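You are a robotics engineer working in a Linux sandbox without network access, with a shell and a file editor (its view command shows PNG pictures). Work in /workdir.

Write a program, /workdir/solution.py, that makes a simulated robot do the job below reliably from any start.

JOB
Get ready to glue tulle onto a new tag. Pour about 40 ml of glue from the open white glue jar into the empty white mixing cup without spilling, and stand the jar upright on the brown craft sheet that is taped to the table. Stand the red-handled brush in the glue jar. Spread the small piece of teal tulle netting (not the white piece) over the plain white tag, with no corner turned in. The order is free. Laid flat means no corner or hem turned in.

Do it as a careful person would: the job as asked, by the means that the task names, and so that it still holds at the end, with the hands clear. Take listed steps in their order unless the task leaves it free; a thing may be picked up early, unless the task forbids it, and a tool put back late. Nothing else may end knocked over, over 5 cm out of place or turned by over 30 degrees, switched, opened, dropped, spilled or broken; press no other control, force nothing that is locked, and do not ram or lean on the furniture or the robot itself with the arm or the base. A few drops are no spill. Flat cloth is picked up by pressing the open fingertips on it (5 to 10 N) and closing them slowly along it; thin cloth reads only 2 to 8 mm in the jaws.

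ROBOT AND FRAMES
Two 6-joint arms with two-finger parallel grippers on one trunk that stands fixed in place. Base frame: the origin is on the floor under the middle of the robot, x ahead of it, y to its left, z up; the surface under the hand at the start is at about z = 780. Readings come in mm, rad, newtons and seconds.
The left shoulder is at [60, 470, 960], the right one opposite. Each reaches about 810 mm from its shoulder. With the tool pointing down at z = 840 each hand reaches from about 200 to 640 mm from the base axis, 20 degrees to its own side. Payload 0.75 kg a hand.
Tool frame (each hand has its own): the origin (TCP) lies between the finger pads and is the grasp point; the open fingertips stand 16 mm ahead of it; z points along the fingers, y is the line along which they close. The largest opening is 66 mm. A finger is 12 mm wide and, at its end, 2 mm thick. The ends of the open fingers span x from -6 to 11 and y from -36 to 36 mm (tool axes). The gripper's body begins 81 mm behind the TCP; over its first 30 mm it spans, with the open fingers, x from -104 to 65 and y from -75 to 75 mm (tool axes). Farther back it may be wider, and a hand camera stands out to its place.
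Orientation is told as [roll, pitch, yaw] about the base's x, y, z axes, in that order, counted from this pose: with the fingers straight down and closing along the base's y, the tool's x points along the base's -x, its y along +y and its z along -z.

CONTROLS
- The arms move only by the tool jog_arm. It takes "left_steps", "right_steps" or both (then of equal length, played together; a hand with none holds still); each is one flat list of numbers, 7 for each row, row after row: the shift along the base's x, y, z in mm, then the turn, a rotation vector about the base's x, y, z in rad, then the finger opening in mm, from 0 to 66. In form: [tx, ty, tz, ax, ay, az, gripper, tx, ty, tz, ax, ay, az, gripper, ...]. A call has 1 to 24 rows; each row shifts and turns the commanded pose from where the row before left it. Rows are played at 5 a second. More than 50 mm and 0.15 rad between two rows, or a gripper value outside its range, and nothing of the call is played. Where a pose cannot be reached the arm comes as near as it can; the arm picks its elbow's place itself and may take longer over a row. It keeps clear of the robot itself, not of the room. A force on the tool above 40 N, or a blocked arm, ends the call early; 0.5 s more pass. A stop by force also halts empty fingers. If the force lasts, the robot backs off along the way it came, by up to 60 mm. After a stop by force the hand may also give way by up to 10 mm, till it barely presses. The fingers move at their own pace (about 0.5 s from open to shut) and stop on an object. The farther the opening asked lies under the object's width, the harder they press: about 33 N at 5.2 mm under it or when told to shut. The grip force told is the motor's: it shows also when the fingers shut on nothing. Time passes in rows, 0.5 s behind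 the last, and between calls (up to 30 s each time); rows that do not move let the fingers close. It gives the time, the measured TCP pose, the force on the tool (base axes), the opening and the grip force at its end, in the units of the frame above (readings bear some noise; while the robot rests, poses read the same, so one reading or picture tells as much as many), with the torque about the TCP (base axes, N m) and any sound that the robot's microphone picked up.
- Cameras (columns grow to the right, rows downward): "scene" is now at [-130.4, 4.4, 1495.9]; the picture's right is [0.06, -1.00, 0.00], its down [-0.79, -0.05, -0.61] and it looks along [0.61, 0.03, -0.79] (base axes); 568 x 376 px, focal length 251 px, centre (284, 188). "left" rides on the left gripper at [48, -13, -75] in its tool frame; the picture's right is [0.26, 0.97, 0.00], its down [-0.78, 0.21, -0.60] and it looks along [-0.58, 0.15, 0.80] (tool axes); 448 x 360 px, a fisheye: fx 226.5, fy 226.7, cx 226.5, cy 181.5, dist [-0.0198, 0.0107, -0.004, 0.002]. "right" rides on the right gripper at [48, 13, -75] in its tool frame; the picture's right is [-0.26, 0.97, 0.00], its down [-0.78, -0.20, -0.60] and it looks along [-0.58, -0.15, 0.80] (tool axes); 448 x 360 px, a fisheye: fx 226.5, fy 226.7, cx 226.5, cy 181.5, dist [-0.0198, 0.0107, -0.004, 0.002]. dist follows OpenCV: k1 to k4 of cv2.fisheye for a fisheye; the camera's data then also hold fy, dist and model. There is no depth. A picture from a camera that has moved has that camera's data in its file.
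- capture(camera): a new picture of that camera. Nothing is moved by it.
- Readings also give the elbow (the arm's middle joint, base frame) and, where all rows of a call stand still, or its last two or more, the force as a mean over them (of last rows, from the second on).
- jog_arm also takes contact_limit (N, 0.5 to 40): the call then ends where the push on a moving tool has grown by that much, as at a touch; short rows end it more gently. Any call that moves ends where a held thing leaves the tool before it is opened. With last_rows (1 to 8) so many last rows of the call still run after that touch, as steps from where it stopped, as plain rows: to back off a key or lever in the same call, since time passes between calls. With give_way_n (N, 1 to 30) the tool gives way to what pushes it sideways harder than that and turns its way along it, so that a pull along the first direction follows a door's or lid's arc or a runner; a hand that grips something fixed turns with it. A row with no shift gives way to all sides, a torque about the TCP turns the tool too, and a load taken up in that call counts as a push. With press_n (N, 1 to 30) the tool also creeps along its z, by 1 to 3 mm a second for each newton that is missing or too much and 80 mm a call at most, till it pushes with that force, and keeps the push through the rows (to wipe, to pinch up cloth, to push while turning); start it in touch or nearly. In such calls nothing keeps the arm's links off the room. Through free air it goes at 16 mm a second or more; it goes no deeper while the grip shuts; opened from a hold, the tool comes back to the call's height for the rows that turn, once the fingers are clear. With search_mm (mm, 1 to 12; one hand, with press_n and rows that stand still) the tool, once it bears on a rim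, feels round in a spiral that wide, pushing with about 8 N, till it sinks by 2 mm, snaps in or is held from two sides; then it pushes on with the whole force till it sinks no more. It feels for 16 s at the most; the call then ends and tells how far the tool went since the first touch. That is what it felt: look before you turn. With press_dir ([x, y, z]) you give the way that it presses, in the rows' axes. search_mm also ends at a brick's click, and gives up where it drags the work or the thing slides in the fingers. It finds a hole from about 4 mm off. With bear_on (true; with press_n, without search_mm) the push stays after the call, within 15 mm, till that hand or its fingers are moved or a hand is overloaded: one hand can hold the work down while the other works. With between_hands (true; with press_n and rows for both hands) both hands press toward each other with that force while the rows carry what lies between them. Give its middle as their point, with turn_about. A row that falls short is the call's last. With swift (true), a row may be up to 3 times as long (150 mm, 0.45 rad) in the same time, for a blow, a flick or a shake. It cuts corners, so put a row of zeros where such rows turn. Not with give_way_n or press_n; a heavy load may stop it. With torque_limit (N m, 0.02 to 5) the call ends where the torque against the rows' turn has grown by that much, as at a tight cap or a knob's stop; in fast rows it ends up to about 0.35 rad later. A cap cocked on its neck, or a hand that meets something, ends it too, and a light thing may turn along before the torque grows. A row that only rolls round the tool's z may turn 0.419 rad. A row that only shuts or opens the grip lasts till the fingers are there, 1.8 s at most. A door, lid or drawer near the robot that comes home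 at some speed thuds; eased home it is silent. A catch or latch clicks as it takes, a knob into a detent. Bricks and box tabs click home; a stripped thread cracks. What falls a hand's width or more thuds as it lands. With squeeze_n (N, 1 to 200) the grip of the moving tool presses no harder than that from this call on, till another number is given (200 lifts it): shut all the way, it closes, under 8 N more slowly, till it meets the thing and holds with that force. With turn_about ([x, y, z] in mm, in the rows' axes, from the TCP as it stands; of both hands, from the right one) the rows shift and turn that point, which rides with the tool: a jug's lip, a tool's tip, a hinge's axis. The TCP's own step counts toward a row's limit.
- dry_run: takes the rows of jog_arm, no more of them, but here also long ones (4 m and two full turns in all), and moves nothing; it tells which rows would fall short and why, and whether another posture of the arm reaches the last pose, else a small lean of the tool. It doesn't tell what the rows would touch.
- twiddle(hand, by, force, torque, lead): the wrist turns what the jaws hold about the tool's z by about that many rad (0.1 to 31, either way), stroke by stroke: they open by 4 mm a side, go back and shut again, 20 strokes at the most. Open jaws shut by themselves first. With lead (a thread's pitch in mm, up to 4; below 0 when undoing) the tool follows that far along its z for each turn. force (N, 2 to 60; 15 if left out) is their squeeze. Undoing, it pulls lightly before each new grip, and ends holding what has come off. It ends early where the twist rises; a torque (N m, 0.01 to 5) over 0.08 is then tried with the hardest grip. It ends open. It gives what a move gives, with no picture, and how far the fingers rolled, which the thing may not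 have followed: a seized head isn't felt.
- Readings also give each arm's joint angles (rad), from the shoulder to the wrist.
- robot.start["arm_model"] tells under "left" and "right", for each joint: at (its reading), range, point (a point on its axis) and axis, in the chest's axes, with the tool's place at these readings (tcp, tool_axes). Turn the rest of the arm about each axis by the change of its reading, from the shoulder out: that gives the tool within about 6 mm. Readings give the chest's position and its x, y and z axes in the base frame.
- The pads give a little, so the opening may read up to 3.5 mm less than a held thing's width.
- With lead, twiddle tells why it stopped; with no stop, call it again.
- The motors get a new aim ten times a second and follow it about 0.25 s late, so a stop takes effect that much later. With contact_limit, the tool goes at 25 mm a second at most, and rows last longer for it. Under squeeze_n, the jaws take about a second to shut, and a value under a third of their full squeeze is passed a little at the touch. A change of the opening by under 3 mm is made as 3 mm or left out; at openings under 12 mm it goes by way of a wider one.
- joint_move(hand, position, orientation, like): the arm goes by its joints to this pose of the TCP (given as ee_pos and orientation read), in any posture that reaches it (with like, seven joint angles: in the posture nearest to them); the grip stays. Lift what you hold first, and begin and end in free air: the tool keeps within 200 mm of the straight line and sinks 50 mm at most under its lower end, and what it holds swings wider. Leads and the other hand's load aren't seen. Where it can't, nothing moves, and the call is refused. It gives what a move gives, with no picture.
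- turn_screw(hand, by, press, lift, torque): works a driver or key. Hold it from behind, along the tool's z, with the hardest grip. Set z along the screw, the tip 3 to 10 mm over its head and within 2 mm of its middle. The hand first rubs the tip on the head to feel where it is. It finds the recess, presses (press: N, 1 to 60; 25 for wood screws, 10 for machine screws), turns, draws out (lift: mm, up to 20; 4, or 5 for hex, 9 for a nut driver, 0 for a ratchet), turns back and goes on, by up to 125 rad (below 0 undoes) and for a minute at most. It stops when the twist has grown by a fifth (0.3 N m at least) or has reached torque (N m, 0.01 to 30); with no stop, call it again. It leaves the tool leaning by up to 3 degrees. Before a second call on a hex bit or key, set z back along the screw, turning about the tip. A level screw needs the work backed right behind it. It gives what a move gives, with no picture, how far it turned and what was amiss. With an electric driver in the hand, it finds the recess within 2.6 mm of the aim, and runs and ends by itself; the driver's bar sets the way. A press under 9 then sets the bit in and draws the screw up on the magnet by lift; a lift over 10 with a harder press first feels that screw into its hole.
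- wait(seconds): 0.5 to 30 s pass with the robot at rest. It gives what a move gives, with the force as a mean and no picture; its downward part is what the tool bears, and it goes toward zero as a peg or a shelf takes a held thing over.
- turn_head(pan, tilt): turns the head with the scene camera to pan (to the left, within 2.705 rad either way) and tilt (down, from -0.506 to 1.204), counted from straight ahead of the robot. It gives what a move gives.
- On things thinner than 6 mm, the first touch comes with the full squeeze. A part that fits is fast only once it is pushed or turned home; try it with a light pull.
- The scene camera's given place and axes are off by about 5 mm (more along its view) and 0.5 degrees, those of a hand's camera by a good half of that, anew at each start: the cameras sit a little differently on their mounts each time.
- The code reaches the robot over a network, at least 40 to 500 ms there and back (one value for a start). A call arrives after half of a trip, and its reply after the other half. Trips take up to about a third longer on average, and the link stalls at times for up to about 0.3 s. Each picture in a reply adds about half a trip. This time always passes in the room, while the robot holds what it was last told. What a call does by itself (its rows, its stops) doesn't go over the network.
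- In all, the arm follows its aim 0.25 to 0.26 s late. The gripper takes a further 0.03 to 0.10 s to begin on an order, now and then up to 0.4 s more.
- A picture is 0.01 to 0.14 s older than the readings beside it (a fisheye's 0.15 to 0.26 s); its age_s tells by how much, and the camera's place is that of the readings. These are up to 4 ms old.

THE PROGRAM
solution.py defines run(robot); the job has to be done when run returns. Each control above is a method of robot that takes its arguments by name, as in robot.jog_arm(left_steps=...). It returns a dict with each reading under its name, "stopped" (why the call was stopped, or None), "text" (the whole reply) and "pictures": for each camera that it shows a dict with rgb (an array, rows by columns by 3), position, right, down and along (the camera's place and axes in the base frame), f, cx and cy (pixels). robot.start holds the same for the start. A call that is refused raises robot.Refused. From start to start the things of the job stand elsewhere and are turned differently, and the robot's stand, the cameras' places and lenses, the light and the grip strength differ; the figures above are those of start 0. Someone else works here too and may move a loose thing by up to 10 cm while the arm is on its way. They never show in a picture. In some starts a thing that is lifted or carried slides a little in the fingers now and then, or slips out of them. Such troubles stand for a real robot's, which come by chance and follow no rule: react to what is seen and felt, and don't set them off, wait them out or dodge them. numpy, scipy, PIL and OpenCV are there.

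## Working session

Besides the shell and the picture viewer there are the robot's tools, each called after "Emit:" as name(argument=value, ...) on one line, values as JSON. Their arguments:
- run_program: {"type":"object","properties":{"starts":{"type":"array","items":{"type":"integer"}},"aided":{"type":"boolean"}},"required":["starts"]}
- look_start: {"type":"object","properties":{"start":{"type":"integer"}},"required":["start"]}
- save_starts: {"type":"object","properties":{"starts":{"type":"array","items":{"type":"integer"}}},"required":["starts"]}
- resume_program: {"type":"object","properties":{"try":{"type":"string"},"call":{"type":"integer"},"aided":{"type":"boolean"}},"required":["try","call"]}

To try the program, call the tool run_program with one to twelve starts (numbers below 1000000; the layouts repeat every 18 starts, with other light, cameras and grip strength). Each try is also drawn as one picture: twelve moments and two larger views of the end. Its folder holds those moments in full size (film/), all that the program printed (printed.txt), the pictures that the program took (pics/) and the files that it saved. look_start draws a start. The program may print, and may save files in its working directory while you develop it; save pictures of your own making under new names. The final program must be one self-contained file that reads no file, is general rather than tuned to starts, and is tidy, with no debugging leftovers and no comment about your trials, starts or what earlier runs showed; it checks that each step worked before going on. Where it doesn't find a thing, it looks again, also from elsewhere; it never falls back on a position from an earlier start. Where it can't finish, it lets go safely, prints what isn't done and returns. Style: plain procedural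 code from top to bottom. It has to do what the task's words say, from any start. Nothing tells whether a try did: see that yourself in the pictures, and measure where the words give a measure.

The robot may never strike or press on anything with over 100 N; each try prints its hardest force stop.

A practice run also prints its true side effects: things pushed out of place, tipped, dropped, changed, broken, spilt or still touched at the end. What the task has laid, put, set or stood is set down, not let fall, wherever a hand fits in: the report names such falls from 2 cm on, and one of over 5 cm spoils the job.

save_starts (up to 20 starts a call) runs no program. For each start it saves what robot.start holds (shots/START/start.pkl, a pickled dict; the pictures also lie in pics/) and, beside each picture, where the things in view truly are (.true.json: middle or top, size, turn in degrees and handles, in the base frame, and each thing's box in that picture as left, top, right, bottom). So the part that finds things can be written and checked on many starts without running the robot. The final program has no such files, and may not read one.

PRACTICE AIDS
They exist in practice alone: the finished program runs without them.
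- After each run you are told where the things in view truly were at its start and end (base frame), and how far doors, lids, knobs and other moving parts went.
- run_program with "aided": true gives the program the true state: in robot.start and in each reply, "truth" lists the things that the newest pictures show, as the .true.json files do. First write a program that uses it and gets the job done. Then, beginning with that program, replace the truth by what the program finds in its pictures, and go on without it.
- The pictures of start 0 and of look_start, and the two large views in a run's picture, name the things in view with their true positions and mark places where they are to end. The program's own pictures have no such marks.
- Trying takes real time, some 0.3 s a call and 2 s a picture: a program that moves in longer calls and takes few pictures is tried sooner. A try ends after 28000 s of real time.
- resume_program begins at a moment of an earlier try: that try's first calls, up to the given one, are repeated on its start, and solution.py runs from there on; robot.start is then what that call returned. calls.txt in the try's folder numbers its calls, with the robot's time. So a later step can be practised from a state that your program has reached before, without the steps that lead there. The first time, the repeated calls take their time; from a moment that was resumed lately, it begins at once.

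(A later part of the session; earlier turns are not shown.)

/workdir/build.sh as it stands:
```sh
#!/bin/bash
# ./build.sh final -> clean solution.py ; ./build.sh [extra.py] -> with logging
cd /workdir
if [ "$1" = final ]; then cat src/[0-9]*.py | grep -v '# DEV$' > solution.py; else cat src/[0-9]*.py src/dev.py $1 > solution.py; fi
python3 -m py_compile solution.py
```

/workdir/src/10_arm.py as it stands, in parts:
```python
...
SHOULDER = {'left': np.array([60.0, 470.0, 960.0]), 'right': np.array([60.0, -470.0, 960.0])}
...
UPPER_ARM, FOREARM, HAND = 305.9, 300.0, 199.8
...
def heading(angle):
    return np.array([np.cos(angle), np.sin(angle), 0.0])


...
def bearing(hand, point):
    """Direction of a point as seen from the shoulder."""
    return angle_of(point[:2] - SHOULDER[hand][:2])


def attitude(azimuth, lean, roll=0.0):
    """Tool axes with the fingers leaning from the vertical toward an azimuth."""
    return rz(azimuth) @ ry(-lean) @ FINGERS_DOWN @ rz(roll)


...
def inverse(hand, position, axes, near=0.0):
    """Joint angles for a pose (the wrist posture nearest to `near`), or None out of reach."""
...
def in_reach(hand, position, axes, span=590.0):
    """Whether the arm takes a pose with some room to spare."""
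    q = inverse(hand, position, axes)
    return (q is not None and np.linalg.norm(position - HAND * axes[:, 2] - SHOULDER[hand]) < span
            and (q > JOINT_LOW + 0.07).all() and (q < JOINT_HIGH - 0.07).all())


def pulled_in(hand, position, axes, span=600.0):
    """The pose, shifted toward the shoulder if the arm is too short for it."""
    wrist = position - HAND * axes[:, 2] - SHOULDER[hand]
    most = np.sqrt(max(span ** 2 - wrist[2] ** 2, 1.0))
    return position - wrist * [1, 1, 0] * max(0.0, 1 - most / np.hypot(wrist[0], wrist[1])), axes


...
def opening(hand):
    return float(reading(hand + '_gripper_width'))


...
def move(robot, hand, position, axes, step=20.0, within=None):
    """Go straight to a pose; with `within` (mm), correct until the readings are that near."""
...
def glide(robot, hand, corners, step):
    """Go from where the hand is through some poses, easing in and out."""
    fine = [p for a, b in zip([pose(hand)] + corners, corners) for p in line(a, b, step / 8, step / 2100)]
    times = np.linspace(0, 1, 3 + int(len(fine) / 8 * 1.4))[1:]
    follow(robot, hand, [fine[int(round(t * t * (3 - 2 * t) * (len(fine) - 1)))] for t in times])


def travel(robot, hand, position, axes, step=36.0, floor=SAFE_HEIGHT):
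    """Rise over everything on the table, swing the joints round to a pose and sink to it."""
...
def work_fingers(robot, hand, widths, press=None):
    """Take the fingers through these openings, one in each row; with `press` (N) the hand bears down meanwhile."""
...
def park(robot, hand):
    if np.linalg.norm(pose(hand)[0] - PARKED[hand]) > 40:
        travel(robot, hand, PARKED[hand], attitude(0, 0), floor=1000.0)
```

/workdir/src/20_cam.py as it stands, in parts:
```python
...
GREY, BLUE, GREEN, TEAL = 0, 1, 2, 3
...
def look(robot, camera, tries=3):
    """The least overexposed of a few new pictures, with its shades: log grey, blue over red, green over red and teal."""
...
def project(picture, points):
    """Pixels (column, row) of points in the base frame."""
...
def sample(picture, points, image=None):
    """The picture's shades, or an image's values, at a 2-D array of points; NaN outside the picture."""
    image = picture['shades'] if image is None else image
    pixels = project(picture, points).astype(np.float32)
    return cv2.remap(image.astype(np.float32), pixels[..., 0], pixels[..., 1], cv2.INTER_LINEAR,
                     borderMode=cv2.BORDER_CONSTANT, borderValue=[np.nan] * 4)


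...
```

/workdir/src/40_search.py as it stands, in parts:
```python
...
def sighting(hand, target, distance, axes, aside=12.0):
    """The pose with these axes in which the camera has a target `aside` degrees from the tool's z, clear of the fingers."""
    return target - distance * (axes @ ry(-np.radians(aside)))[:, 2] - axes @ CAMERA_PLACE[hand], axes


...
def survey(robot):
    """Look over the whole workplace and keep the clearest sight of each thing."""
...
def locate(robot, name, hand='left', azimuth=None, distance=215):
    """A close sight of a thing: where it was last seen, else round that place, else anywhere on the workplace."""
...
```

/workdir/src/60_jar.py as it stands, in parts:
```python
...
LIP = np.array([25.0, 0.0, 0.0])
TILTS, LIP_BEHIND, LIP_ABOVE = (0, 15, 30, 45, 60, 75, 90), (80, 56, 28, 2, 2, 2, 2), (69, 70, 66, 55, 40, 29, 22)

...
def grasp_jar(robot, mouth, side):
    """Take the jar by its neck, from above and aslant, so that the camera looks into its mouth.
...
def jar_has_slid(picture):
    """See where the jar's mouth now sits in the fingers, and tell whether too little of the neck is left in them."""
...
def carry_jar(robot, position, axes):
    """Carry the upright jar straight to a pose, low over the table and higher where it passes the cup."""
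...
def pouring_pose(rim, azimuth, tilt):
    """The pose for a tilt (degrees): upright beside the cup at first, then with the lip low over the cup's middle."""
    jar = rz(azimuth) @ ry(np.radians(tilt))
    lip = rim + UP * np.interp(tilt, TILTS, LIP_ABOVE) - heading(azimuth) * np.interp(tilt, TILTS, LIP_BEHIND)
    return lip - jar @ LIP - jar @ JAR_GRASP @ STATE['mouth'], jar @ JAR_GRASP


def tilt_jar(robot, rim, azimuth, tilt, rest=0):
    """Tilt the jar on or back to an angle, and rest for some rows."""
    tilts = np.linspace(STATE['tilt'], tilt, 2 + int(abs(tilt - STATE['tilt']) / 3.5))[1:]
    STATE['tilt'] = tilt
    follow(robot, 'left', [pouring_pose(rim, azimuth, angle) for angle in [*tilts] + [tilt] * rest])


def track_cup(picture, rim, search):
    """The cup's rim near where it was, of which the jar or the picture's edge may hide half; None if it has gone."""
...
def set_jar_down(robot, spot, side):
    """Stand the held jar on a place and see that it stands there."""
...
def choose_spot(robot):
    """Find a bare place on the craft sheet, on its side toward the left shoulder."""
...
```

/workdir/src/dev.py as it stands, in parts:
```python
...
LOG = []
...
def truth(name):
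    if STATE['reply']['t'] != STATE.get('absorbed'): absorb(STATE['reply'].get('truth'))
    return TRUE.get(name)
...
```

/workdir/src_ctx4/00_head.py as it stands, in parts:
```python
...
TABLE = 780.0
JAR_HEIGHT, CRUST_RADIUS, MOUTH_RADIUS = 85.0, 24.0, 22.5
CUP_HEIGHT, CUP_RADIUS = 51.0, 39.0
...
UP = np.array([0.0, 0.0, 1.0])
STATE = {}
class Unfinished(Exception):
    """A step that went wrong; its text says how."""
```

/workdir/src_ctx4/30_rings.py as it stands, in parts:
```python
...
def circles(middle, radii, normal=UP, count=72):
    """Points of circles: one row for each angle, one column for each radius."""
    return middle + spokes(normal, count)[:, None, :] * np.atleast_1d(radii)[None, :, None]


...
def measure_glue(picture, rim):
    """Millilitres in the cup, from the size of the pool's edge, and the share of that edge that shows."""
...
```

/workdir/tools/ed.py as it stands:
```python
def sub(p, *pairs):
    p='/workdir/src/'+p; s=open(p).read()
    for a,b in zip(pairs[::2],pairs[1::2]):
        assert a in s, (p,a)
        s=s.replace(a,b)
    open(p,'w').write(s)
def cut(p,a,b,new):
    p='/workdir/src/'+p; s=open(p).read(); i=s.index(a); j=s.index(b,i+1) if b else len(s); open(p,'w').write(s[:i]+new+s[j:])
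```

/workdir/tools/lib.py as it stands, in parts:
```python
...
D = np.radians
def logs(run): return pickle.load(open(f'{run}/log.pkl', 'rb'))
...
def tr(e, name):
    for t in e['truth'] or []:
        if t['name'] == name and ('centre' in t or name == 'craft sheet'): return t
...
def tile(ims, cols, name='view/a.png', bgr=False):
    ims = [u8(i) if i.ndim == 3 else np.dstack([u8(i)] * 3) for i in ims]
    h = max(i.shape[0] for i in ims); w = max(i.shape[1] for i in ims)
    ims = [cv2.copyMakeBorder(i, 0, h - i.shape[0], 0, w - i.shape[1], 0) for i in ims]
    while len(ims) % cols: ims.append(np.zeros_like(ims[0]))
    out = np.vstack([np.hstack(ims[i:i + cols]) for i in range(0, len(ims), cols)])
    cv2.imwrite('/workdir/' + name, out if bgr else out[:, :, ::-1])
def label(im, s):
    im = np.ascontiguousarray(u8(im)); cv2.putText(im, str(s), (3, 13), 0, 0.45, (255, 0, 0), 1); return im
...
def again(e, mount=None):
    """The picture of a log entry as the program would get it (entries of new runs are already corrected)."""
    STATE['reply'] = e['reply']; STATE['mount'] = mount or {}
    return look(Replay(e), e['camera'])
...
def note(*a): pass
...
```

```bash
cd /workdir; python3 - <<'E'
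exec(open('tools/ed.py').read())
sub('60_jar.py', "(69, 70, 66, 55, 40, 29, 22)", "(69, 71, 69, 60, 45, 32, 23)")
E
python3 tools/pour_check.py | head -1
cat >> src/60_jar.py <<'E'
def watch_cup(robot, rim, search=8):
    """A picture of the cup from the hand with the jar, and the cup's rim in it."""
    picture = look(robot, 'left', 1)
    if jar_has_slid(picture):
        raise Unfinished('the jar has slid in the fingers')
    found = track_cup(picture, rim, search)
    STATE['rim'] = rim if found is None else found
    return picture, found


def pour_glue(robot, side):
    pass


def pour_and_set_down(robot):
    """Take the jar, pour what the cup still lacks and stand the jar on the craft sheet."""
    STATE['grip']['left'] = 66.0
    spot = locate(robot, 'bare spot', distance=280)['at']
    rim = locate(robot, 'cup')['at']
    mouth = np.r_[locate(robot, 'jar')['at'][:2], TABLE + JAR_HEIGHT]
    side = 1 if bearing('left', mouth) < bearing('left', rim) else -1
    grasp_jar(robot, mouth, side)
    pour_glue(robot, side)
    set_jar_down(robot, spot, side)


E
cat > tools/e21.py <<'E'
def pour_glue(robot, side):
    rim = STATE['seen']['cup']['at']
    target = [40, 30, 50, 40, 35, 45][int(abs(robot.start['left_ee_pos'][0]) * 10) % 6]
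    azimuth = bearing('left', rim) + side * np.pi / 2
    STATE['tilt'] = 0.0
    carry_jar(robot, *pouring_pose(rim, azimuth, 0))
    def see(what, search=8):
        nonlocal rim
        picture = look(robot, 'left', 1); LOG[-1]['tag'] = what
        slid = jar_has_slid(picture)
        found = track_cup(picture, rim, search)
        if found is not None: rim = found
        STATE['rim'] = rim; LOG[-1]['state'].update(rim=rim, mouth=STATE['mouth'])
        v = measure_glue(picture, rim)
        sh = picture['shades']; out = sh[..., BLUE] - 0.15 * sh[..., GREY]
        pool = np.nanmedian(sample(picture, circles(rim - 49 * UP, [16, 19, 22]), out)) - np.nanmedian(sample(picture, circles(rim - 8 * UP, [35]), out))
        note(what, STATE['tilt'], v, 'pool', pool, 'SLID' if slid else '')
        return v[0], v[1], pool
    tilt_jar(robot, rim, azimuth, 0, 3)
    see('side0', 25); see('side0')
    tilt_jar(robot, rim, azimuth, 22, 3); see('mid0')
    tilt_jar(robot, rim, azimuth, 45, 3); see('top0')
    tilt_jar(robot, rim, azimuth, 45, 3); see('top0')
    for top in np.arange(47.5, 90, 2.5):
        tilt_jar(robot, rim, azimuth, top, 4)
        v, share, pool = see('pour')
        if pool < -0.07 and v > 5: break
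    for k in range(4):
        tilt_jar(robot, rim, azimuth, 45, 8)
        v = see('top%d' % (k + 1))[0]
        tilt_jar(robot, rim, azimuth, 45, 6)
        v = see('top%d' % (k + 1))[0]
        if v > target - 3 or k == 3: break
        top += min((target - v) / 2.8, 6)
        tilt_jar(robot, rim, azimuth, top, 5); see('pour')
        tilt_jar(robot, rim, azimuth, top, 5); see('pour')
    note('TARGET', target)
    tilt_jar(robot, rim, azimuth, 22, 3); see('mid9')
    tilt_jar(robot, rim, azimuth, 0, 3); see('side9'); see('side9')

def dump(robot):
    cup = np.r_[STATE['rim'][:2], TABLE + CUP_HEIGHT]
    STATE['grip']['left'] = 66.0
    out = bearing('left', cup)
    for name, axes, d in (('free top', attitude(out, D(10)), 130), ('free a', attitude(out + np.pi / 2, D(42)), 150), ('free b', attitude(out - np.pi / 2, D(42)), 150)):
        try:
            travel(robot, 'left', *pulled_in('left', *sighting('left', cup, d, axes)), floor=930.0)
            for _ in range(2): look(robot, 'left', 1); LOG[-1]['tag'] = name
        except Unfinished as e: note('TROUBLE', str(e))
    cup[:2] = truth('mixing cup')['centre'][:2]
    axes = attitude(out, 0)
    wall = cup + 36 * heading(out - np.pi / 2) - 3 * UP
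    STATE['grip']['left'] = 30.0
    travel(robot, 'left', wall + 45 * UP, axes)
    move(robot, 'left', wall, axes, step=8, within=2)
    work_fingers(robot, 'left', [20, 10, 0, 0, 0])
    note('cup shut', opening('left'))
    move(robot, 'left', wall + 90 * UP, axes, step=8)
    b = D(-15)
    def at(r, z, lean):
        a = attitude(b, D(lean)); return np.r_[SHOULDER['left'][:2], 0] + r * heading(b) + z * UP + HAND * a[:, 2], a
    travel(robot, 'left', *at(400, 1150, 0), step=16)
    glide(robot, 'left', [at(430, 1100, 45), at(460, 1040, 90), at(480, 1000, 135)], 14)
    STATE['reply'] = robot.wait(seconds=15); look(robot, 'left', 1); LOG[-1]['tag'] = 'dumped'
    note('DUMPED', truth('mixing cup'))

def plain_run(robot):
    STATE.update(reply=robot.start, grip={hand: 66.0 for hand in SHOULDER}, lag={hand: np.zeros(6) for hand in SHOULDER}, load={}, mount={}, seen={})
    park(robot, 'right')
    choose_spot(robot)
    survey(robot)
    pour_and_set_down(robot)
    dump(robot)
E
./build.sh tools/e21.py; python3 - <<'E'
exec(open('/workdir/tools/lib.py').read())
def at(r,z,lean):
    a=attitude(D(-15),D(lean)); return np.r_[SHOULDER['left'][:2],0]+r*heading(D(-15))+z*UP+HAND*a[:,2],a
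for p in [(400,1150,0),(430,1100,45),(460,1040,90),(480,1000,135)]: print(at(*p)[0], in_reach('left',*at(*p)), inverse('left',*at(*p)))
# pool cue on old logs
for run,ks in (('020_start1',range(86,105)),('020_start3',range(44,61)),('020_start4',range(70,89))):
    L=logs('runs/'+run); o=[]
    for k in ks:
        pic=again(L[k]); c=tr(L[k],'mixing cup')
        if not c: continue
        rim=track_cup(pic,np.r_[c['centre'][:2],831.],14)
        if rim is None: o.append('none'); continue
        sh=pic['shades']; out=sh[...,BLUE]-0.15*sh[...,GREY]
        pool=np.nanmedian(sample(pic,circles(rim-49*UP,[16,19,22]),out))-np.nanmedian(sample(pic,circles(rim-8*UP,[35]),out))
        o.append(f"{measure_glue(pic,rim)[0]:.0f}/{pool:.2f}")
    print(run,*o)
E
```

```text
tilt: gap to rim / lowest point / fingertips 0:32/35/81 5:30/35/78 10:28/36/75 15:26/38/73 20:22/38/70 25:19/40/68 30:16/42/66 35:13/42/64 40:10/43/62 45:7/45/61 50:10/44/57 55:11/45/53 60:12/46/49 65:12/48/46 70:13/50/43 75:12/52/40 80:13/56/38 85:14/61/36 90:14/65/34 95:17/67/34 100:20/69/35
[446.4 366.5 950.2] True [-0.3  0.2  1.7  0.   1.3  0. ]
[611.8 322.1 958.7] True [-0.3  0.3  1.7  0.   0.4 -0. ]
[ 697.3  299.2 1040. ] True [-0.3  0.5  1.6 -0.  -0.5  0. ]
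[ 660.1  309.2 1141.3] True [-0.3  0.6  1.5 -0.  -1.4  0. ]
020_start1 0/0.02 0/0.02 0/0.03 0/0.02 4/0.03 13/0.02 0/0.02 0/0.02 0/0.02 0/0.02 0/0.02 0/0.01 0/0.01 0/-0.08 17/-0.09 24/-0.09 35/-0.08 39/-0.06 41/-0.06
020_start3 0/0.02 0/0.03 0/0.03 0/0.03 0/0.03 0/0.03 0/0.03 0/0.03 0/0.03 0/0.03 0/0.03 0/-0.08 11/-0.09 20/-0.09 36/-0.08 3/-0.07 9/-0.07
020_start4 0/0.02 0/0.02 0/0.02 9/0.02 12/0.02 0/0.02 0/0.02 0/0.02 0/0.02 0/0.02 0/0.02 0/0.01 8/-0.08 21/-0.09 17/-0.08 29/-0.07 39/-0.08 53/-0.06 52/-0.06
```

```bash
cd /workdir; python3 - <<'E'
exec(open('tools/ed.py').read())
sub('60_jar.py', "(69, 71, 69, 60, 45, 32, 23)", "(69, 71, 70, 64, 47, 33, 24)")
s=open('tools/e21.py').read().replace("if pool < -0.07 and v > 5: break","if pool < -0.04: break"); open('tools/e21.py','w').write(s)
E
python3 tools/pour_check.py | head -1; ./build.sh tools/e21.py
```

```text
tilt: gap to rim / lowest point / fingertips 0:32/35/81 5:30/35/78 10:28/36/75 15:26/38/73 20:23/39/70 25:19/40/68 30:17/43/67 35:14/44/66 40:12/46/65 45:10/49/65 50:12/48/61 55:13/48/56 60:13/48/51 65:14/49/48 70:14/51/44 75:13/53/41 80:14/57/39 85:15/62/37 90:15/66/35 95:18/68/35 100:21/70/36
```

Emit:
run_program(starts=[1,2,3,4,5,6,7,10,11,15], aided=true)

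```text
start 1: the program ran to its end; ended at 247 s after 121 calls; force stops 0; side effects: cup tipped; spilled 57 ml or g; cup was pushed out of place; cup is still touched; something was spilt; picture: runs/024_start1/film.png
truly, at the start (base frame, mm): glue jar middle [459.0, 446.0, 822.0], turned -43.0 degrees; mixing cup middle [308.0, 271.0, 805.0], turned -146.0 degrees; craft sheet top [690.0, 70.0, 780.0], turned -90.0 degrees; glue brush middle [288.0, -55.0, 785.0], turned -90.0 degrees; tulle piece middle [440.0, -51.0, 783.0], its own corners [[400.0, -20.0, 780.0], [411.0, -92.0, 781.0], [480.0, -84.0, 781.0], [468.0, -9.0, 782.0]], 99% lying open; white chipboard tag top [448.0, 129.0, 781.0], turned -145.0 degrees; white chipboard tag middle [448.0, 129.0, 781.0], turned -145.0 degrees
truly, at the end (base frame, mm): glue jar middle [583.0, 193.0, 823.0], turned -50.0 degrees; mixing cup middle [690.0, 354.0, 1159.0], turned -100.0 degrees; craft sheet top [690.0, 70.0, 780.0], turned -90.0 degrees; glue brush middle [288.0, -55.0, 785.0], turned -90.0 degrees; tulle piece middle [440.0, -51.0, 783.0], its own corners [[400.0, -20.0, 780.0], [411.0, -92.0, 781.0], [480.0, -84.0, 781.0], [468.0, -9.0, 782.0]], 99% lying open; white chipboard tag top [448.0, 129.0, 781.0], turned -145.0 degrees; tulle piece middle [638.0, 290.0, 783.0], its own corners [[575.0, 336.0, 781.0], [577.0, 239.0, 781.0], [699.0, 236.0, 781.0], [697.0, 345.0, 780.0]], 95% lying open; dream stamp middle [750.0, 435.0, 793.0], turned -84.0 degrees; brown chipboard tag middle [600.0, 430.0, 781.0], turned -87.0 degrees; heat tool middle [597.0, -479.0, 805.0], turned -65.0 degrees; flat brush middle [944.0, 223.0, 865.0], turned 104.0 degrees; wide brush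 middle [967.0, 236.0, 865.0], turned -12.0 degrees; navy ink pad lid middle [845.0, 470.0, 794.0], turned -90.0 degrees; fine brush middle [972.0, 199.0, 865.0], turned -131.0 degrees; decorated tag middle [685.0, 49.0, 792.0], turned -87.0 degrees
truly, parts that move: heat tool switch slides from 0 (shut) to 10 (open) mm: 0 at the start, 0 to 0 on the way, 0 at the end; embosser lever turns from -28 (shut) to 0 (open) degrees: -28 at the start, -28 to -28 on the way, -28 at the end

start 2: the program ran to its end; ended at 193 s after 104 calls; force stops 0; side effects: cup tipped; spilled 39 ml or g; cup was pushed out of place; cup is still touched; something was spilt; picture: runs/024_start2/film.png
truly, at the start (base frame, mm): glue jar middle [502.0, 291.0, 822.0], turned -167.0 degrees; mixing cup middle [491.0, 174.0, 805.0], turned 109.0 degrees; craft sheet top [740.0, 70.0, 780.0], turned -90.0 degrees; glue brush middle [338.0, -55.0, 785.0], turned -90.0 degrees; tulle piece middle [490.0, -51.0, 783.0], its own corners [[450.0, -20.0, 780.0], [461.0, -92.0, 781.0], [530.0, -84.0, 781.0], [518.0, -9.0, 782.0]], 99% lying open; white chipboard tag top [451.0, 74.0, 781.0], turned -76.0 degrees; white chipboard tag middle [451.0, 74.0, 781.0], turned -76.0 degrees; tulle piece middle [688.0, 291.0, 783.0], its own corners [[625.0, 336.0, 781.0], [628.0, 239.0, 781.0], [750.0, 238.0, 781.0], [747.0, 345.0, 782.0]], 92% lying open
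truly, at the end (base frame, mm): glue jar middle [613.0, 167.0, 823.0], turned -150.0 degrees; mixing cup middle [687.0, 314.0, 1157.0], turned 20.0 degrees; craft sheet top [740.0, 70.0, 780.0], turned -90.0 degrees; glue brush middle [338.0, -55.0, 785.0], turned -90.0 degrees; tulle piece middle [490.0, -51.0, 783.0], its own corners [[450.0, -20.0, 780.0], [461.0, -92.0, 781.0], [530.0, -84.0, 781.0], [518.0, -9.0, 782.0]], 99% lying open; white chipboard tag top [451.0, 74.0, 781.0], turned -76.0 degrees; tulle piece middle [688.0, 288.0, 782.0], its own corners [[625.0, 336.0, 780.0], [628.0, 235.0, 781.0], [751.0, 235.0, 781.0], [747.0, 346.0, 780.0]], 96% lying open; brown chipboard tag middle [650.0, 430.0, 781.0], turned -87.0 degrees; decorated tag middle [735.0, 49.0, 792.0], turned -87.0 degrees; heat tool middle [647.0, -479.0, 805.0], turned -65.0 degrees; wide brush middle [1017.0, 236.0, 865.0], turned -12.0 degrees
truly, parts that move: heat tool switch slides from 0 (shut) to 10 (open) mm: 0 at the start, 0 to 0 on the way, 0 at the end

start 3: the program ran to its end; ended at 217 s after 123 calls; force stops 0; side effects: cup tipped; spilled 39 ml or g; cup was pushed out of place; cup is still touched; something was spilt; picture: runs/024_start3/film.png
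truly, at the start (base frame, mm): glue jar middle [483.0, 422.0, 822.0], turned -56.0 degrees; mixing cup middle [300.0, 343.0, 805.0], turned -153.0 degrees; craft sheet top [690.0, -30.0, 780.0], turned -90.0 degrees; glue brush middle [288.0, -155.0, 785.0], turned -90.0 degrees; tulle piece middle [440.0, -151.0, 783.0], its own corners [[400.0, -120.0, 780.0], [411.0, -192.0, 781.0], [480.0, -184.0, 781.0], [468.0, -109.0, 782.0]], 99% lying open; white chipboard tag top [353.0, 182.0, 781.0], turned 12.0 degrees; white chipboard tag middle [353.0, 182.0, 781.0], turned 12.0 degrees
truly, at the end (base frame, mm): glue jar middle [578.0, 76.0, 823.0], turned -69.0 degrees; mixing cup middle [699.0, 343.0, 1152.0], turned -88.0 degrees; craft sheet top [690.0, -30.0, 780.0], turned -90.0 degrees; glue brush middle [288.0, -155.0, 785.0], turned -90.0 degrees; tulle piece middle [440.0, -151.0, 783.0], its own corners [[400.0, -120.0, 780.0], [411.0, -192.0, 781.0], [480.0, -184.0, 781.0], [468.0, -109.0, 782.0]], 99% lying open; white chipboard tag top [353.0, 182.0, 781.0], turned 12.0 degrees; dream stamp middle [750.0, 335.0, 793.0], turned -84.0 degrees; brown chipboard tag middle [600.0, 330.0, 781.0], turned -87.0 degrees; thanks stamp middle [740.0, 425.0, 793.0], turned -93.0 degrees; tulle piece middle [638.0, 191.0, 783.0], its own corners [[575.0, 236.0, 781.0], [578.0, 139.0, 781.0], [700.0, 138.0, 781.0], [697.0, 245.0, 782.0]], 92% lying open; navy ink pad lid middle [845.0, 370.0, 794.0], turned -90.0 degrees; heat tool middle [597.0, -579.0, 805.0], turned -65.0 degrees; grey chipboard tag middle [600.0, 530.0, 781.0], turned -88.0 degrees; wide brush middle [967.0, 136.0, 865.0], turned -12.0 degrees
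truly, parts that move: embosser lever turns from -28 (shut) to 0 (open) degrees: -28 at the start, -28 to -28 on the way, -28 at the end; heat tool switch slides from 0 (shut) to 10 (open) mm: 0 at the start, 0 to 0 on the way, 0 at the end

start 4: the program ran to its end; ended at 231 s after 104 calls; force stops 0; side effects: cup tipped; spilled 50 ml or g; cup was pushed out of place; cup is still touched; something was spilt; picture: runs/024_start4/film.png
truly, at the start (base frame, mm): glue jar middle [504.0, 298.0, 822.0], turned 94.0 degrees; mixing cup middle [361.0, 402.0, 805.0], turned -118.0 degrees; craft sheet top [740.0, 70.0, 780.0], turned -90.0 degrees; glue brush middle [338.0, -55.0, 785.0], turned -90.0 degrees; tulle piece middle [490.0, -51.0, 783.0], its own corners [[450.0, -20.0, 780.0], [461.0, -92.0, 781.0], [530.0, -84.0, 781.0], [518.0, -9.0, 782.0]], 99% lying open; white chipboard tag top [472.0, 180.0, 781.0], turned 93.0 degrees; white chipboard tag middle [472.0, 180.0, 781.0], turned 93.0 degrees; brown chipboard tag middle [650.0, 430.0, 781.0], turned -87.0 degrees; tulle piece middle [688.0, 291.0, 783.0], its own corners [[625.0, 336.0, 781.0], [628.0, 238.0, 781.0], [750.0, 238.0, 781.0], [747.0, 345.0, 782.0]], 92% lying open
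truly, at the end (base frame, mm): glue jar middle [627.0, 174.0, 823.0], turned 71.0 degrees; mixing cup middle [701.0, 316.0, 1150.0], turned -107.0 degrees; craft sheet top [740.0, 70.0, 780.0], turned -90.0 degrees; glue brush middle [338.0, -55.0, 785.0], turned -90.0 degrees; tulle piece middle [490.0, -51.0, 783.0], its own corners [[450.0, -20.0, 780.0], [461.0, -92.0, 781.0], [530.0, -84.0, 781.0], [518.0, -9.0, 782.0]], 99% lying open; white chipboard tag top [472.0, 180.0, 781.0], turned 93.0 degrees; tulle piece middle [688.0, 288.0, 782.0], its own corners [[625.0, 336.0, 780.0], [628.0, 235.0, 781.0], [750.0, 234.0, 781.0], [747.0, 345.0, 780.0]], 96% lying open; brown chipboard tag middle [650.0, 430.0, 781.0], turned -87.0 degrees; white chipboard tag middle [472.0, 180.0, 781.0], turned 93.0 degrees; decorated tag middle [735.0, 49.0, 792.0], turned -87.0 degrees; wide brush middle [1017.0, 236.0, 865.0], turned -12.0 degrees; heat tool middle [647.0, -479.0, 805.0], turned -65.0 degrees

start 5: the program ran to its end; ended at 213 s after 102 calls; force stops 0; side effects: cup tipped; spilled 49 ml or g; cup was pushed out of place; cup is still touched; something was spilt; picture: runs/024_start5/film.png
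truly, at the start (base frame, mm): glue jar middle [394.0, 213.0, 822.0], turned -102.0 degrees; mixing cup middle [351.0, 367.0, 805.0], turned 166.0 degrees; craft sheet top [740.0, 120.0, 780.0], turned -90.0 degrees; glue brush middle [338.0, -5.0, 785.0], turned -90.0 degrees; tulle piece middle [490.0, -1.0, 783.0], its own corners [[450.0, 30.0, 780.0], [461.0, -42.0, 781.0], [530.0, -34.0, 781.0], [518.0, 41.0, 782.0]], 99% lying open; white chipboard tag top [345.0, 95.0, 781.0], turned 15.0 degrees; white chipboard tag middle [345.0, 95.0, 781.0], turned 15.0 degrees
truly, at the end (base frame, mm): glue jar middle [634.0, 227.0, 823.0], turned -103.0 degrees; mixing cup middle [708.0, 337.0, 1160.0], turned -35.0 degrees; craft sheet top [740.0, 120.0, 780.0], turned -90.0 degrees; glue brush middle [338.0, -5.0, 785.0], turned -90.0 degrees; tulle piece middle [490.0, -1.0, 783.0], its own corners [[450.0, 30.0, 780.0], [461.0, -42.0, 781.0], [530.0, -34.0, 781.0], [518.0, 41.0, 782.0]], 99% lying open; white chipboard tag top [345.0, 95.0, 781.0], turned 15.0 degrees; tulle piece middle [689.0, 341.0, 782.0], its own corners [[626.0, 391.0, 780.0], [629.0, 285.0, 781.0], [751.0, 287.0, 781.0], [748.0, 397.0, 785.0]], 99% lying open; brown chipboard tag middle [650.0, 480.0, 781.0], turned -87.0 degrees; decorated tag middle [736.0, 99.0, 792.0], turned -87.0 degrees; wide brush middle [1017.0, 286.0, 865.0], turned -12.0 degrees; heat tool middle [647.0, -429.0, 805.0], turned -65.0 degrees; fine brush middle [1022.0, 249.0, 865.0], turned -131.0 degrees

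start 6: the program ran to its end; ended at 251 s after 139 calls; force stops 0; side effects: cup tipped; spilled 49 ml or g; cup was pushed out of place; cup is still touched; something was spilt; picture: runs/024_start6/film.png
truly, at the start (base frame, mm): glue jar middle [405.0, 181.0, 822.0], turned -79.0 degrees; mixing cup middle [359.0, 297.0, 805.0], turned 107.0 degrees; craft sheet top [690.0, 70.0, 780.0], turned -90.0 degrees; glue brush middle [288.0, -55.0, 785.0], turned -90.0 degrees; tulle piece middle [440.0, -51.0, 783.0], its own corners [[400.0, -20.0, 780.0], [411.0, -92.0, 781.0], [480.0, -84.0, 781.0], [468.0, -9.0, 782.0]], 99% lying open; white chipboard tag top [377.0, 74.0, 781.0], turned -86.0 degrees; white chipboard tag middle [377.0, 74.0, 781.0], turned -86.0 degrees
truly, at the end (base frame, mm): glue jar middle [449.0, 584.0, 822.0], turned -41.0 degrees; mixing cup middle [690.0, 329.0, 1155.0], turned 26.0 degrees; craft sheet top [690.0, 70.0, 780.0], turned -90.0 degrees; glue brush middle [288.0, -55.0, 785.0], turned -90.0 degrees; tulle piece middle [440.0, -51.0, 783.0], its own corners [[400.0, -20.0, 780.0], [411.0, -92.0, 781.0], [480.0, -84.0, 781.0], [468.0, -9.0, 782.0]], 99% lying open; white chipboard tag top [377.0, 74.0, 781.0], turned -86.0 degrees; tulle piece middle [638.0, 290.0, 783.0], its own corners [[575.0, 336.0, 781.0], [576.0, 239.0, 781.0], [698.0, 235.0, 781.0], [697.0, 345.0, 780.0]], 95% lying open; dream stamp middle [750.0, 435.0, 793.0], turned -84.0 degrees; brown chipboard tag middle [600.0, 430.0, 781.0], turned -87.0 degrees; heat tool middle [597.0, -479.0, 805.0], turned -65.0 degrees; wide brush middle [967.0, 236.0, 865.0], turned -12.0 degrees; navy ink pad lid middle [845.0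, 470.0, 794.0], turned -90.0 degrees; fine brush middle [972.0, 199.0, 865.0], turned -131.0 degrees; decorated tag middle [685.0, 49.0, 792.0], turned -87.0 degrees; brush pot middle [965.0, 220.0, 830.0], turned -90.0 degrees
truly, parts that move: heat tool switch slides from 0 (shut) to 10 (open) mm: 0 at the start, 0 to 0 on the way, 0 at the end; embosser lever turns from -28 (shut) to 0 (open) degrees: -28 at the start, -28 to -28 on the way, -28 at the end

start 7: the program ran to its end; ended at 198 s after 107 calls; force stops 0; side effects: cup tipped; spilled 37 ml or g; cup was pushed out of place; cup is still touched; something was spilt; picture: runs/024_start7/film.png
truly, at the start (base frame, mm): glue jar middle [437.0, 342.0, 822.0], turned 111.0 degrees; mixing cup middle [314.0, 261.0, 805.0], turned -131.0 degrees; craft sheet top [690.0, 70.0, 780.0], turned -90.0 degrees; glue brush middle [288.0, -55.0, 785.0], turned -90.0 degrees; tulle piece middle [440.0, -51.0, 783.0], its own corners [[400.0, -20.0, 780.0], [411.0, -92.0, 781.0], [480.0, -84.0, 781.0], [468.0, -9.0, 782.0]], 99% lying open; white chipboard tag top [464.0, 196.0, 782.0], turned -22.0 degrees; white chipboard tag middle [464.0, 196.0, 781.0], turned -22.0 degrees; brown chipboard tag middle [600.0, 430.0, 781.0], turned -87.0 degrees; tulle piece middle [638.0, 291.0, 783.0], its own corners [[575.0, 336.0, 781.0], [578.0, 238.0, 781.0], [700.0, 238.0, 781.0], [697.0, 345.0, 782.0]], 92% lying open
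truly, at the end (base frame, mm): glue jar middle [577.0, 177.0, 823.0], turned 120.0 degrees; mixing cup middle [695.0, 340.0, 1155.0], turned -115.0 degrees; craft sheet top [690.0, 70.0, 780.0], turned -90.0 degrees; glue brush middle [288.0, -55.0, 785.0], turned -90.0 degrees; tulle piece middle [440.0, -51.0, 783.0], its own corners [[400.0, -20.0, 780.0], [411.0, -92.0, 781.0], [480.0, -84.0, 781.0], [468.0, -9.0, 782.0]], 99% lying open; white chipboard tag top [464.0, 196.0, 782.0], turned -22.0 degrees; tulle piece middle [638.0, 290.0, 783.0], its own corners [[575.0, 336.0, 781.0], [576.0, 239.0, 781.0], [699.0, 236.0, 781.0], [698.0, 345.0, 780.0]], 95% lying open; dream stamp middle [750.0, 435.0, 793.0], turned -84.0 degrees; brown chipboard tag middle [600.0, 430.0, 781.0], turned -87.0 degrees; heat tool middle [597.0, -479.0, 805.0], turned -65.0 degrees; wide brush middle [967.0, 236.0, 865.0], turned -12.0 degrees; navy ink pad lid middle [845.0, 470.0, 794.0], turned -90.0 degrees; white chipboard tag middle [464.0, 196.0, 781.0], turned -22.0 degrees; fine brush middle [972.0, 199.0, 865.0], turned -131.0 degrees; decorated tag middle [685.0, 49.0, 792.0], turned -87.0 degrees; brush pot middle [965.0, 220.0, 830.0], turned -90.0 degrees
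truly, parts that move: heat tool switch slides from 0 (shut) to 10 (open) mm: 0 at the start, 0 to 0 on the way, 0 at the end

start 10: the program ran to its end; ended at 217 s after 139 calls; force stops 0; side effects: cup tipped; spilled 78 ml or g; cup was pushed out of place; cup is still touched; something was spilt; picture: runs/024_start10/film.png
truly, at the start (base frame, mm): glue jar middle [419.0, 249.0, 822.0], turned 84.0 degrees; mixing cup middle [309.0, 356.0, 805.0], turned -153.0 degrees; craft sheet top [690.0, 70.0, 780.0], turned -90.0 degrees; glue brush middle [288.0, -55.0, 785.0], turned -90.0 degrees; tulle piece middle [440.0, -51.0, 783.0], its own corners [[400.0, -20.0, 780.0], [411.0, -92.0, 781.0], [480.0, -84.0, 781.0], [468.0, -9.0, 782.0]], 99% lying open; white chipboard tag top [433.0, 109.0, 781.0], turned 47.0 degrees; white chipboard tag middle [433.0, 109.0, 781.0], turned 47.0 degrees
truly, at the end (base frame, mm): glue jar middle [586.0, 178.0, 823.0], turned 66.0 degrees; mixing cup middle [690.0, 337.0, 1156.0], turned -90.0 degrees; craft sheet top [690.0, 70.0, 780.0], turned -90.0 degrees; glue brush middle [288.0, -55.0, 785.0], turned -90.0 degrees; tulle piece middle [440.0, -51.0, 783.0], its own corners [[400.0, -20.0, 780.0], [411.0, -92.0, 781.0], [480.0, -84.0, 781.0], [468.0, -9.0, 782.0]], 99% lying open; white chipboard tag top [433.0, 109.0, 781.0], turned 47.0 degrees; tulle piece middle [638.0, 290.0, 783.0], its own corners [[575.0, 336.0, 781.0], [576.0, 239.0, 781.0], [699.0, 236.0, 781.0], [698.0, 345.0, 780.0]], 95% lying open; dream stamp middle [750.0, 435.0, 793.0], turned -84.0 degrees; brown chipboard tag middle [600.0, 430.0, 781.0], turned -87.0 degrees; heat tool middle [597.0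, -479.0, 805.0], turned -65.0 degrees; wide brush middle [967.0, 236.0, 865.0], turned -12.0 degrees; navy ink pad lid middle [845.0, 470.0, 794.0], turned -90.0 degrees; fine brush middle [972.0, 199.0, 865.0], turned -131.0 degrees; decorated tag middle [685.0, 49.0, 792.0], turned -87.0 degrees; brush pot middle [965.0, 220.0, 830.0], turned -90.0 degrees

start 11: the program ran to its end; ended at 205 s after 109 calls; force stops 0; side effects: cup tipped; spilled 68 ml or g; cup was pushed out of place; cup is still touched; something was spilt; picture: runs/024_start11/film.png
truly, at the start (base frame, mm): glue jar middle [423.0, 470.0, 822.0], turned 128.0 degrees; mixing cup middle [271.0, 485.0, 805.0], turned -111.0 degrees; craft sheet top [690.0, -30.0, 780.0], turned -90.0 degrees; glue brush middle [288.0, -155.0, 785.0], turned -90.0 degrees; tulle piece middle [440.0, -151.0, 783.0], its own corners [[400.0, -120.0, 780.0], [411.0, -192.0, 781.0], [480.0, -184.0, 781.0], [468.0, -109.0, 782.0]], 99% lying open; white chipboard tag top [352.0, 313.0, 781.0], turned 139.0 degrees; heat tool switch middle [602.0, -590.0, 834.0], slid to 0.0 (shut 0.0, open 10.0); heat tool middle [597.0, -579.0, 805.0], turned -65.0 degrees; paper towel middle [639.0, -299.0, 782.0], its own corners [[611.0, -216.0, 782.0], [561.0, -338.0, 781.0], [668.0, -382.0, 780.0], [718.0, -260.0, 781.0]], 100% lying open; white chipboard tag middle [352.0, 313.0, 781.0], turned 139.0 degrees; sponge middle [715.0, -580.0, 796.0]
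truly, at the end (base frame, mm): glue jar middle [574.0, 73.0, 823.0], turned 72.0 degrees; mixing cup middle [697.0, 322.0, 1152.0], turned -99.0 degrees; craft sheet top [690.0, -30.0, 780.0], turned -90.0 degrees; glue brush middle [288.0, -155.0, 785.0], turned -90.0 degrees; tulle piece middle [440.0, -151.0, 783.0], its own corners [[400.0, -120.0, 780.0], [411.0, -192.0, 781.0], [480.0, -184.0, 781.0], [468.0, -109.0, 782.0]], 99% lying open; white chipboard tag top [352.0, 313.0, 781.0], turned 139.0 degrees; dream stamp middle [750.0, 335.0, 793.0], turned -84.0 degrees; brown chipboard tag middle [600.0, 330.0, 781.0], turned -87.0 degrees; tulle piece middle [638.0, 191.0, 783.0], its own corners [[575.0, 236.0, 781.0], [578.0, 139.0, 781.0], [700.0, 138.0, 781.0], [697.0, 245.0, 782.0]], 92% lying open; thanks stamp middle [740.0, 425.0, 793.0], turned -93.0 degrees; navy ink pad lid middle [845.0, 370.0, 794.0], turned -90.0 degrees; heat tool middle [597.0, -579.0, 805.0], turned -65.0 degrees; wide brush middle [967.0, 136.0, 865.0], turned -12.0 degrees; grey chipboard tag middle [600.0, 530.0, 781.0], turned -88.0 degrees
truly, parts that move: heat tool switch slides from 0 (shut) to 10 (open) mm: 0 at the start, 0 to 0 on the way, 0 at the end; embosser lever turns from -28 (shut) to 0 (open) degrees: -28 at the start, -28 to -28 on the way, -28 at the end

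start 15: the program ran to its end; ended at 192 s after 109 calls; force stops 0; side effects: cup tipped; spilled 40 ml or g; cup was pushed out of place; cup is still touched; something was spilt; picture: runs/024_start15/film.png
truly, at the start (base frame, mm): glue jar middle [443.0, 182.0, 822.0], turned -88.0 degrees; mixing cup middle [287.0, 153.0, 805.0], turned 162.0 degrees; craft sheet top [690.0, 70.0, 780.0], turned -90.0 degrees; glue brush middle [288.0, -55.0, 785.0], turned -90.0 degrees; tulle piece middle [440.0, -51.0, 783.0], its own corners [[400.0, -20.0, 780.0], [411.0, -92.0, 781.0], [480.0, -84.0, 781.0], [468.0, -9.0, 782.0]], 99% lying open; white chipboard tag top [450.0, 74.0, 782.0], turned 106.0 degrees; white chipboard tag middle [450.0, 74.0, 781.0], turned 106.0 degrees; tulle piece middle [638.0, 291.0, 783.0], its own corners [[575.0, 336.0, 781.0], [578.0, 239.0, 781.0], [700.0, 238.0, 781.0], [697.0, 345.0, 782.0]], 92% lying open; brown chipboard tag middle [600.0, 430.0, 781.0], turned -87.0 degrees
truly, at the end (base frame, mm): glue jar middle [589.0, 178.0, 823.0], turned -61.0 degrees; mixing cup middle [697.0, 342.0, 1154.0], turned -71.0 degrees; craft sheet top [690.0, 70.0, 780.0], turned -90.0 degrees; glue brush middle [288.0, -55.0, 785.0], turned -90.0 degrees; tulle piece middle [440.0, -51.0, 783.0], its own corners [[400.0, -20.0, 780.0], [411.0, -92.0, 781.0], [480.0, -84.0, 781.0], [468.0, -9.0, 782.0]], 99% lying open; white chipboard tag top [450.0, 74.0, 782.0], turned 106.0 degrees; tulle piece middle [638.0, 290.0, 783.0], its own corners [[575.0, 336.0, 781.0], [576.0, 239.0, 781.0], [699.0, 236.0, 781.0], [697.0, 345.0, 780.0]], 95% lying open; dream stamp middle [750.0, 435.0, 793.0], turned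 -84.0 degrees; brown chipboard tag middle [600.0, 430.0, 781.0], turned -87.0 degrees; heat tool middle [597.0, -479.0, 805.0], turned -65.0 degrees; wide brush middle [967.0, 236.0, 865.0], turned -12.0 degrees; navy ink pad lid middle [845.0, 470.0, 794.0], turned -90.0 degrees; fine brush middle [972.0, 199.0, 865.0], turned -131.0 degrees; decorated tag middle [685.0, 49.0, 792.0], turned -87.0 degrees; brush pot middle [965.0, 220.0, 830.0], turned -90.0 degrees
truly, parts that move: heat tool switch slides from 0 (shut) to 10 (open) mm: 0 at the start, 0 to 0 on the way, 0 at the end
```

```bash
cd /workdir
for s in 1 2 3 4 5 6 7 10 11 15; do echo "== $s"; grep -E " (side|mid|top)[0-9] | pour |TARGET|TROUBLE|STOP|Error" runs/024_start$s/dev.txt | sed -E 's/^[0-9]+s#//; s/ pool//; s/\(//; s/,//; s/\)//' | awk '{ if ($2=="pour" && $6>-0.04) next; if ($2=="TARGET") printf "TARGET %s | ", $3; else printf "#%s %s@%.0f:%.0f/%.1f%s | ", $1,$2,$3,$4,$5,$7 }'; echo; done
```

```text
== 1
#12 side0@0:0/0.5 | #13 side0@0:0/0.5 | #14 mid0@22:0/0.5 | #15 top0@45:0/0.5SLID | #16 top0@45:0/0.5SLID | #24 pour@65:1/0.6SLID | #25 top1@45:0/0.5SLID | #26 top1@45:0/0.6SLID | #27 pour@71:22/0.5SLID | #28 pour@71:27/0.5SLID | #29 top2@45:34/0.8SLID | #30 top2@45:34/0.8SLID | #31 pour@77:43/0.6SLID | #32 pour@77:41/0.6SLID | #33 top3@45:56/0.9SLID | #34 top3@45:57/0.8SLID | TARGET 50 | #35 mid9@22:54/0.9 | #36 side9@0:59/0.7 | #37 side9@0:68/0.6 | 
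== 2
#12 side0@0:0/0.5 | #13 side0@0:0/0.4 | #14 mid0@22:0/0.5 | #15 top0@45:0/0.4 | #16 top0@45:0/0.5 | #23 pour@62:0/0.6 | #24 top1@45:12/0.9 | #25 top1@45:11/0.8 | #26 pour@68:19/0.5 | #27 pour@68:25/0.6 | #28 top2@45:37/0.8 | #29 top2@45:37/0.8 | TARGET 30 | #30 mid9@22:40/0.9 | #31 side9@0:35/0.7 | #32 side9@0:34/0.7 | 
== 3
#21 side0@0:0/0.6 | #22 side0@0:0/0.5 | #23 mid0@22:0/0.5 | #24 top0@45:0/0.4 | #25 top0@45:0/0.5 | #32 pour@62:0/0.5 | #33 top1@45:0/0.6 | #34 top1@45:0/0.5 | #35 pour@68:14/0.4 | #36 pour@68:30/0.4 | #37 top2@45:37/0.6 | #38 top2@45:36/0.7 | TARGET 35 | #39 mid9@22:28/0.5 | #40 side9@0:38/0.6 | #41 side9@0:39/0.7 | 
== 4
#12 side0@0:0/0.5 | #13 side0@0:0/0.4 | #14 mid0@22:0/0.5 | #15 top0@45:0/0.5 | #16 top0@45:0/0.6 | #24 pour@65:0/0.5 | #25 top1@45:17/0.7 | #26 top1@45:18/0.7 | #27 pour@71:34/0.6 | #28 pour@71:45/0.7 | #29 top2@45:48/0.7 | #30 top2@45:50/0.8 | TARGET 45 | #31 mid9@22:48/0.8 | #32 side9@0:56/0.6 | #33 side9@0:64/0.6 | 
== 5
#12 side0@0:0/0.4 | #13 side0@0:0/0.6 | #14 mid0@22:0/0.6 | #15 top0@45:0/0.6 | #16 top0@45:0/0.4 | #24 pour@65:17/0.6 | #25 top1@45:17/0.6 | #26 top1@45:21/0.6 | #27 pour@70:36/0.6 | #28 pour@70:45/0.6 | #29 top2@45:47/0.7 | #30 top2@45:47/0.7 | TARGET 35 | #31 mid9@22:48/0.8 | #32 side9@0:46/0.7 | #33 side9@0:55/0.7 | 
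== 6
#18 side0@0:0/0.6 | #19 side0@0:0/0.6 | #20 mid0@22:0/0.7 | #21 top0@45:0/0.5 | #22 top0@45:0/0.8 | #30 pour@65:22/0.7 | #31 top1@45:27/0.8 | #32 top1@45:28/0.8 | #33 pour@69:38/0.7 | #34 pour@69:45/0.7 | #35 top2@45:48/0.8 | #36 top2@45:43/0.8 | TARGET 40 | #37 mid9@22:48/0.8 | #38 side9@0:59/0.5 | #39 side9@0:30/0.3 | 
== 7
#13 side0@0:0/0.4 | #14 side0@0:0/0.4 | #15 mid0@22:0/0.5 | #16 top0@45:0/0.5 | #17 top0@45:0/0.5 | #25 pour@65:12/0.7 | #26 top1@45:24/0.7 | #27 top1@45:23/0.8 | #28 pour@67:28/0.6 | #29 pour@67:35/0.7 | #30 top2@45:38/0.8 | #31 top2@45:38/0.8 | TARGET 30 | #32 mid9@22:39/0.9 | #33 side9@0:49/0.6 | #34 side9@0:30/0.4 | 
== 10
#12 side0@0:0/0.4 | #13 side0@0:0/0.4 | #14 mid0@22:0/0.5 | #15 top0@45:0/0.6 | #16 top0@45:0/0.6 | #23 pour@62:30/0.4 | #24 top1@45:36/0.4 | #25 top1@45:0/0.5 | #28 top2@45:9/0.5 | #29 top2@45:23/0.4 | #32 top3@45:47/0.4 | #33 top3@45:3/0.4 | #36 top4@45:67/0.3 | #37 top4@45:75/0.6 | TARGET 50 | #38 mid9@22:5/0.5 | #39 side9@0:52/0.4 | #40 side9@0:58/0.4 | 
== 11
#12 side0@0:0/0.3 | #13 side0@0:0/0.4 | #14 mid0@22:0/0.4 | #15 top0@45:0/0.4 | #16 top0@45:0/0.4 | #23 pour@62:0/0.5 | #24 top1@45:0/0.4 | #25 top1@45:0/0.6 | #26 pour@68:20/0.5 | #27 pour@68:28/0.5 | #28 top2@45:39/0.6 | #29 top2@45:27/0.5 | #30 pour@74:41/0.4 | #31 pour@74:57/0.5 | #32 top3@45:52/0.5 | #33 top3@45:64/0.7 | TARGET 50 | #34 mid9@22:63/0.7 | #35 side9@0:68/0.6 | #36 side9@0:72/0.6 | 
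== 15
#12 side0@0:0/0.5 | #13 side0@0:0/0.5 | #14 mid0@22:0/0.5 | #15 top0@45:0/0.5 | #16 top0@45:0/0.6 | #23 pour@62:8/0.6 | #24 top1@45:15/0.8 | #25 top1@45:14/0.8 | #26 pour@68:26/0.5 | #27 pour@68:37/0.6 | #28 top2@45:39/0.8 | #29 top2@45:40/0.9 | TARGET 35 | #30 mid9@22:38/0.8 | #31 side9@0:53/0.6 | #32 side9@0:38/0.7 | 
```

```bash
cd /workdir; python3 - <<'E'
exec(open('/workdir/tools/lib.py').read())
ims=[]
for s,ks in ((10,[16,23,24,25,28,29,32,33,36,37]),(11,[16,23,24,25,27,28,29,32,33,35]),(3,[25,32,33,34,37,38,39,40]),(1,[25,34]),(6,[22,31,35,36,37,38]),(2,[24,29,30,31])):
    L=logs(f'runs/024_start{s}')
    for k in ks:
        im=L[k]['pic']['rgb']; c=project(L[k]['pic'],L[k]['state']['rim']).astype(int)
        im=cv2.copyMakeBorder(im,80,80,80,80,0)[c[1]+80-62:c[1]+80+62,c[0]+80-62:c[0]+80+62]
        ims.append(label(cv2.resize(im,None,fx=1.5,fy=1.5,interpolation=cv2.INTER_CUBIC),f"{s}#{k} {L[k]['tag']}"))
tile(ims,10)
E
```

```text
(no output)
```

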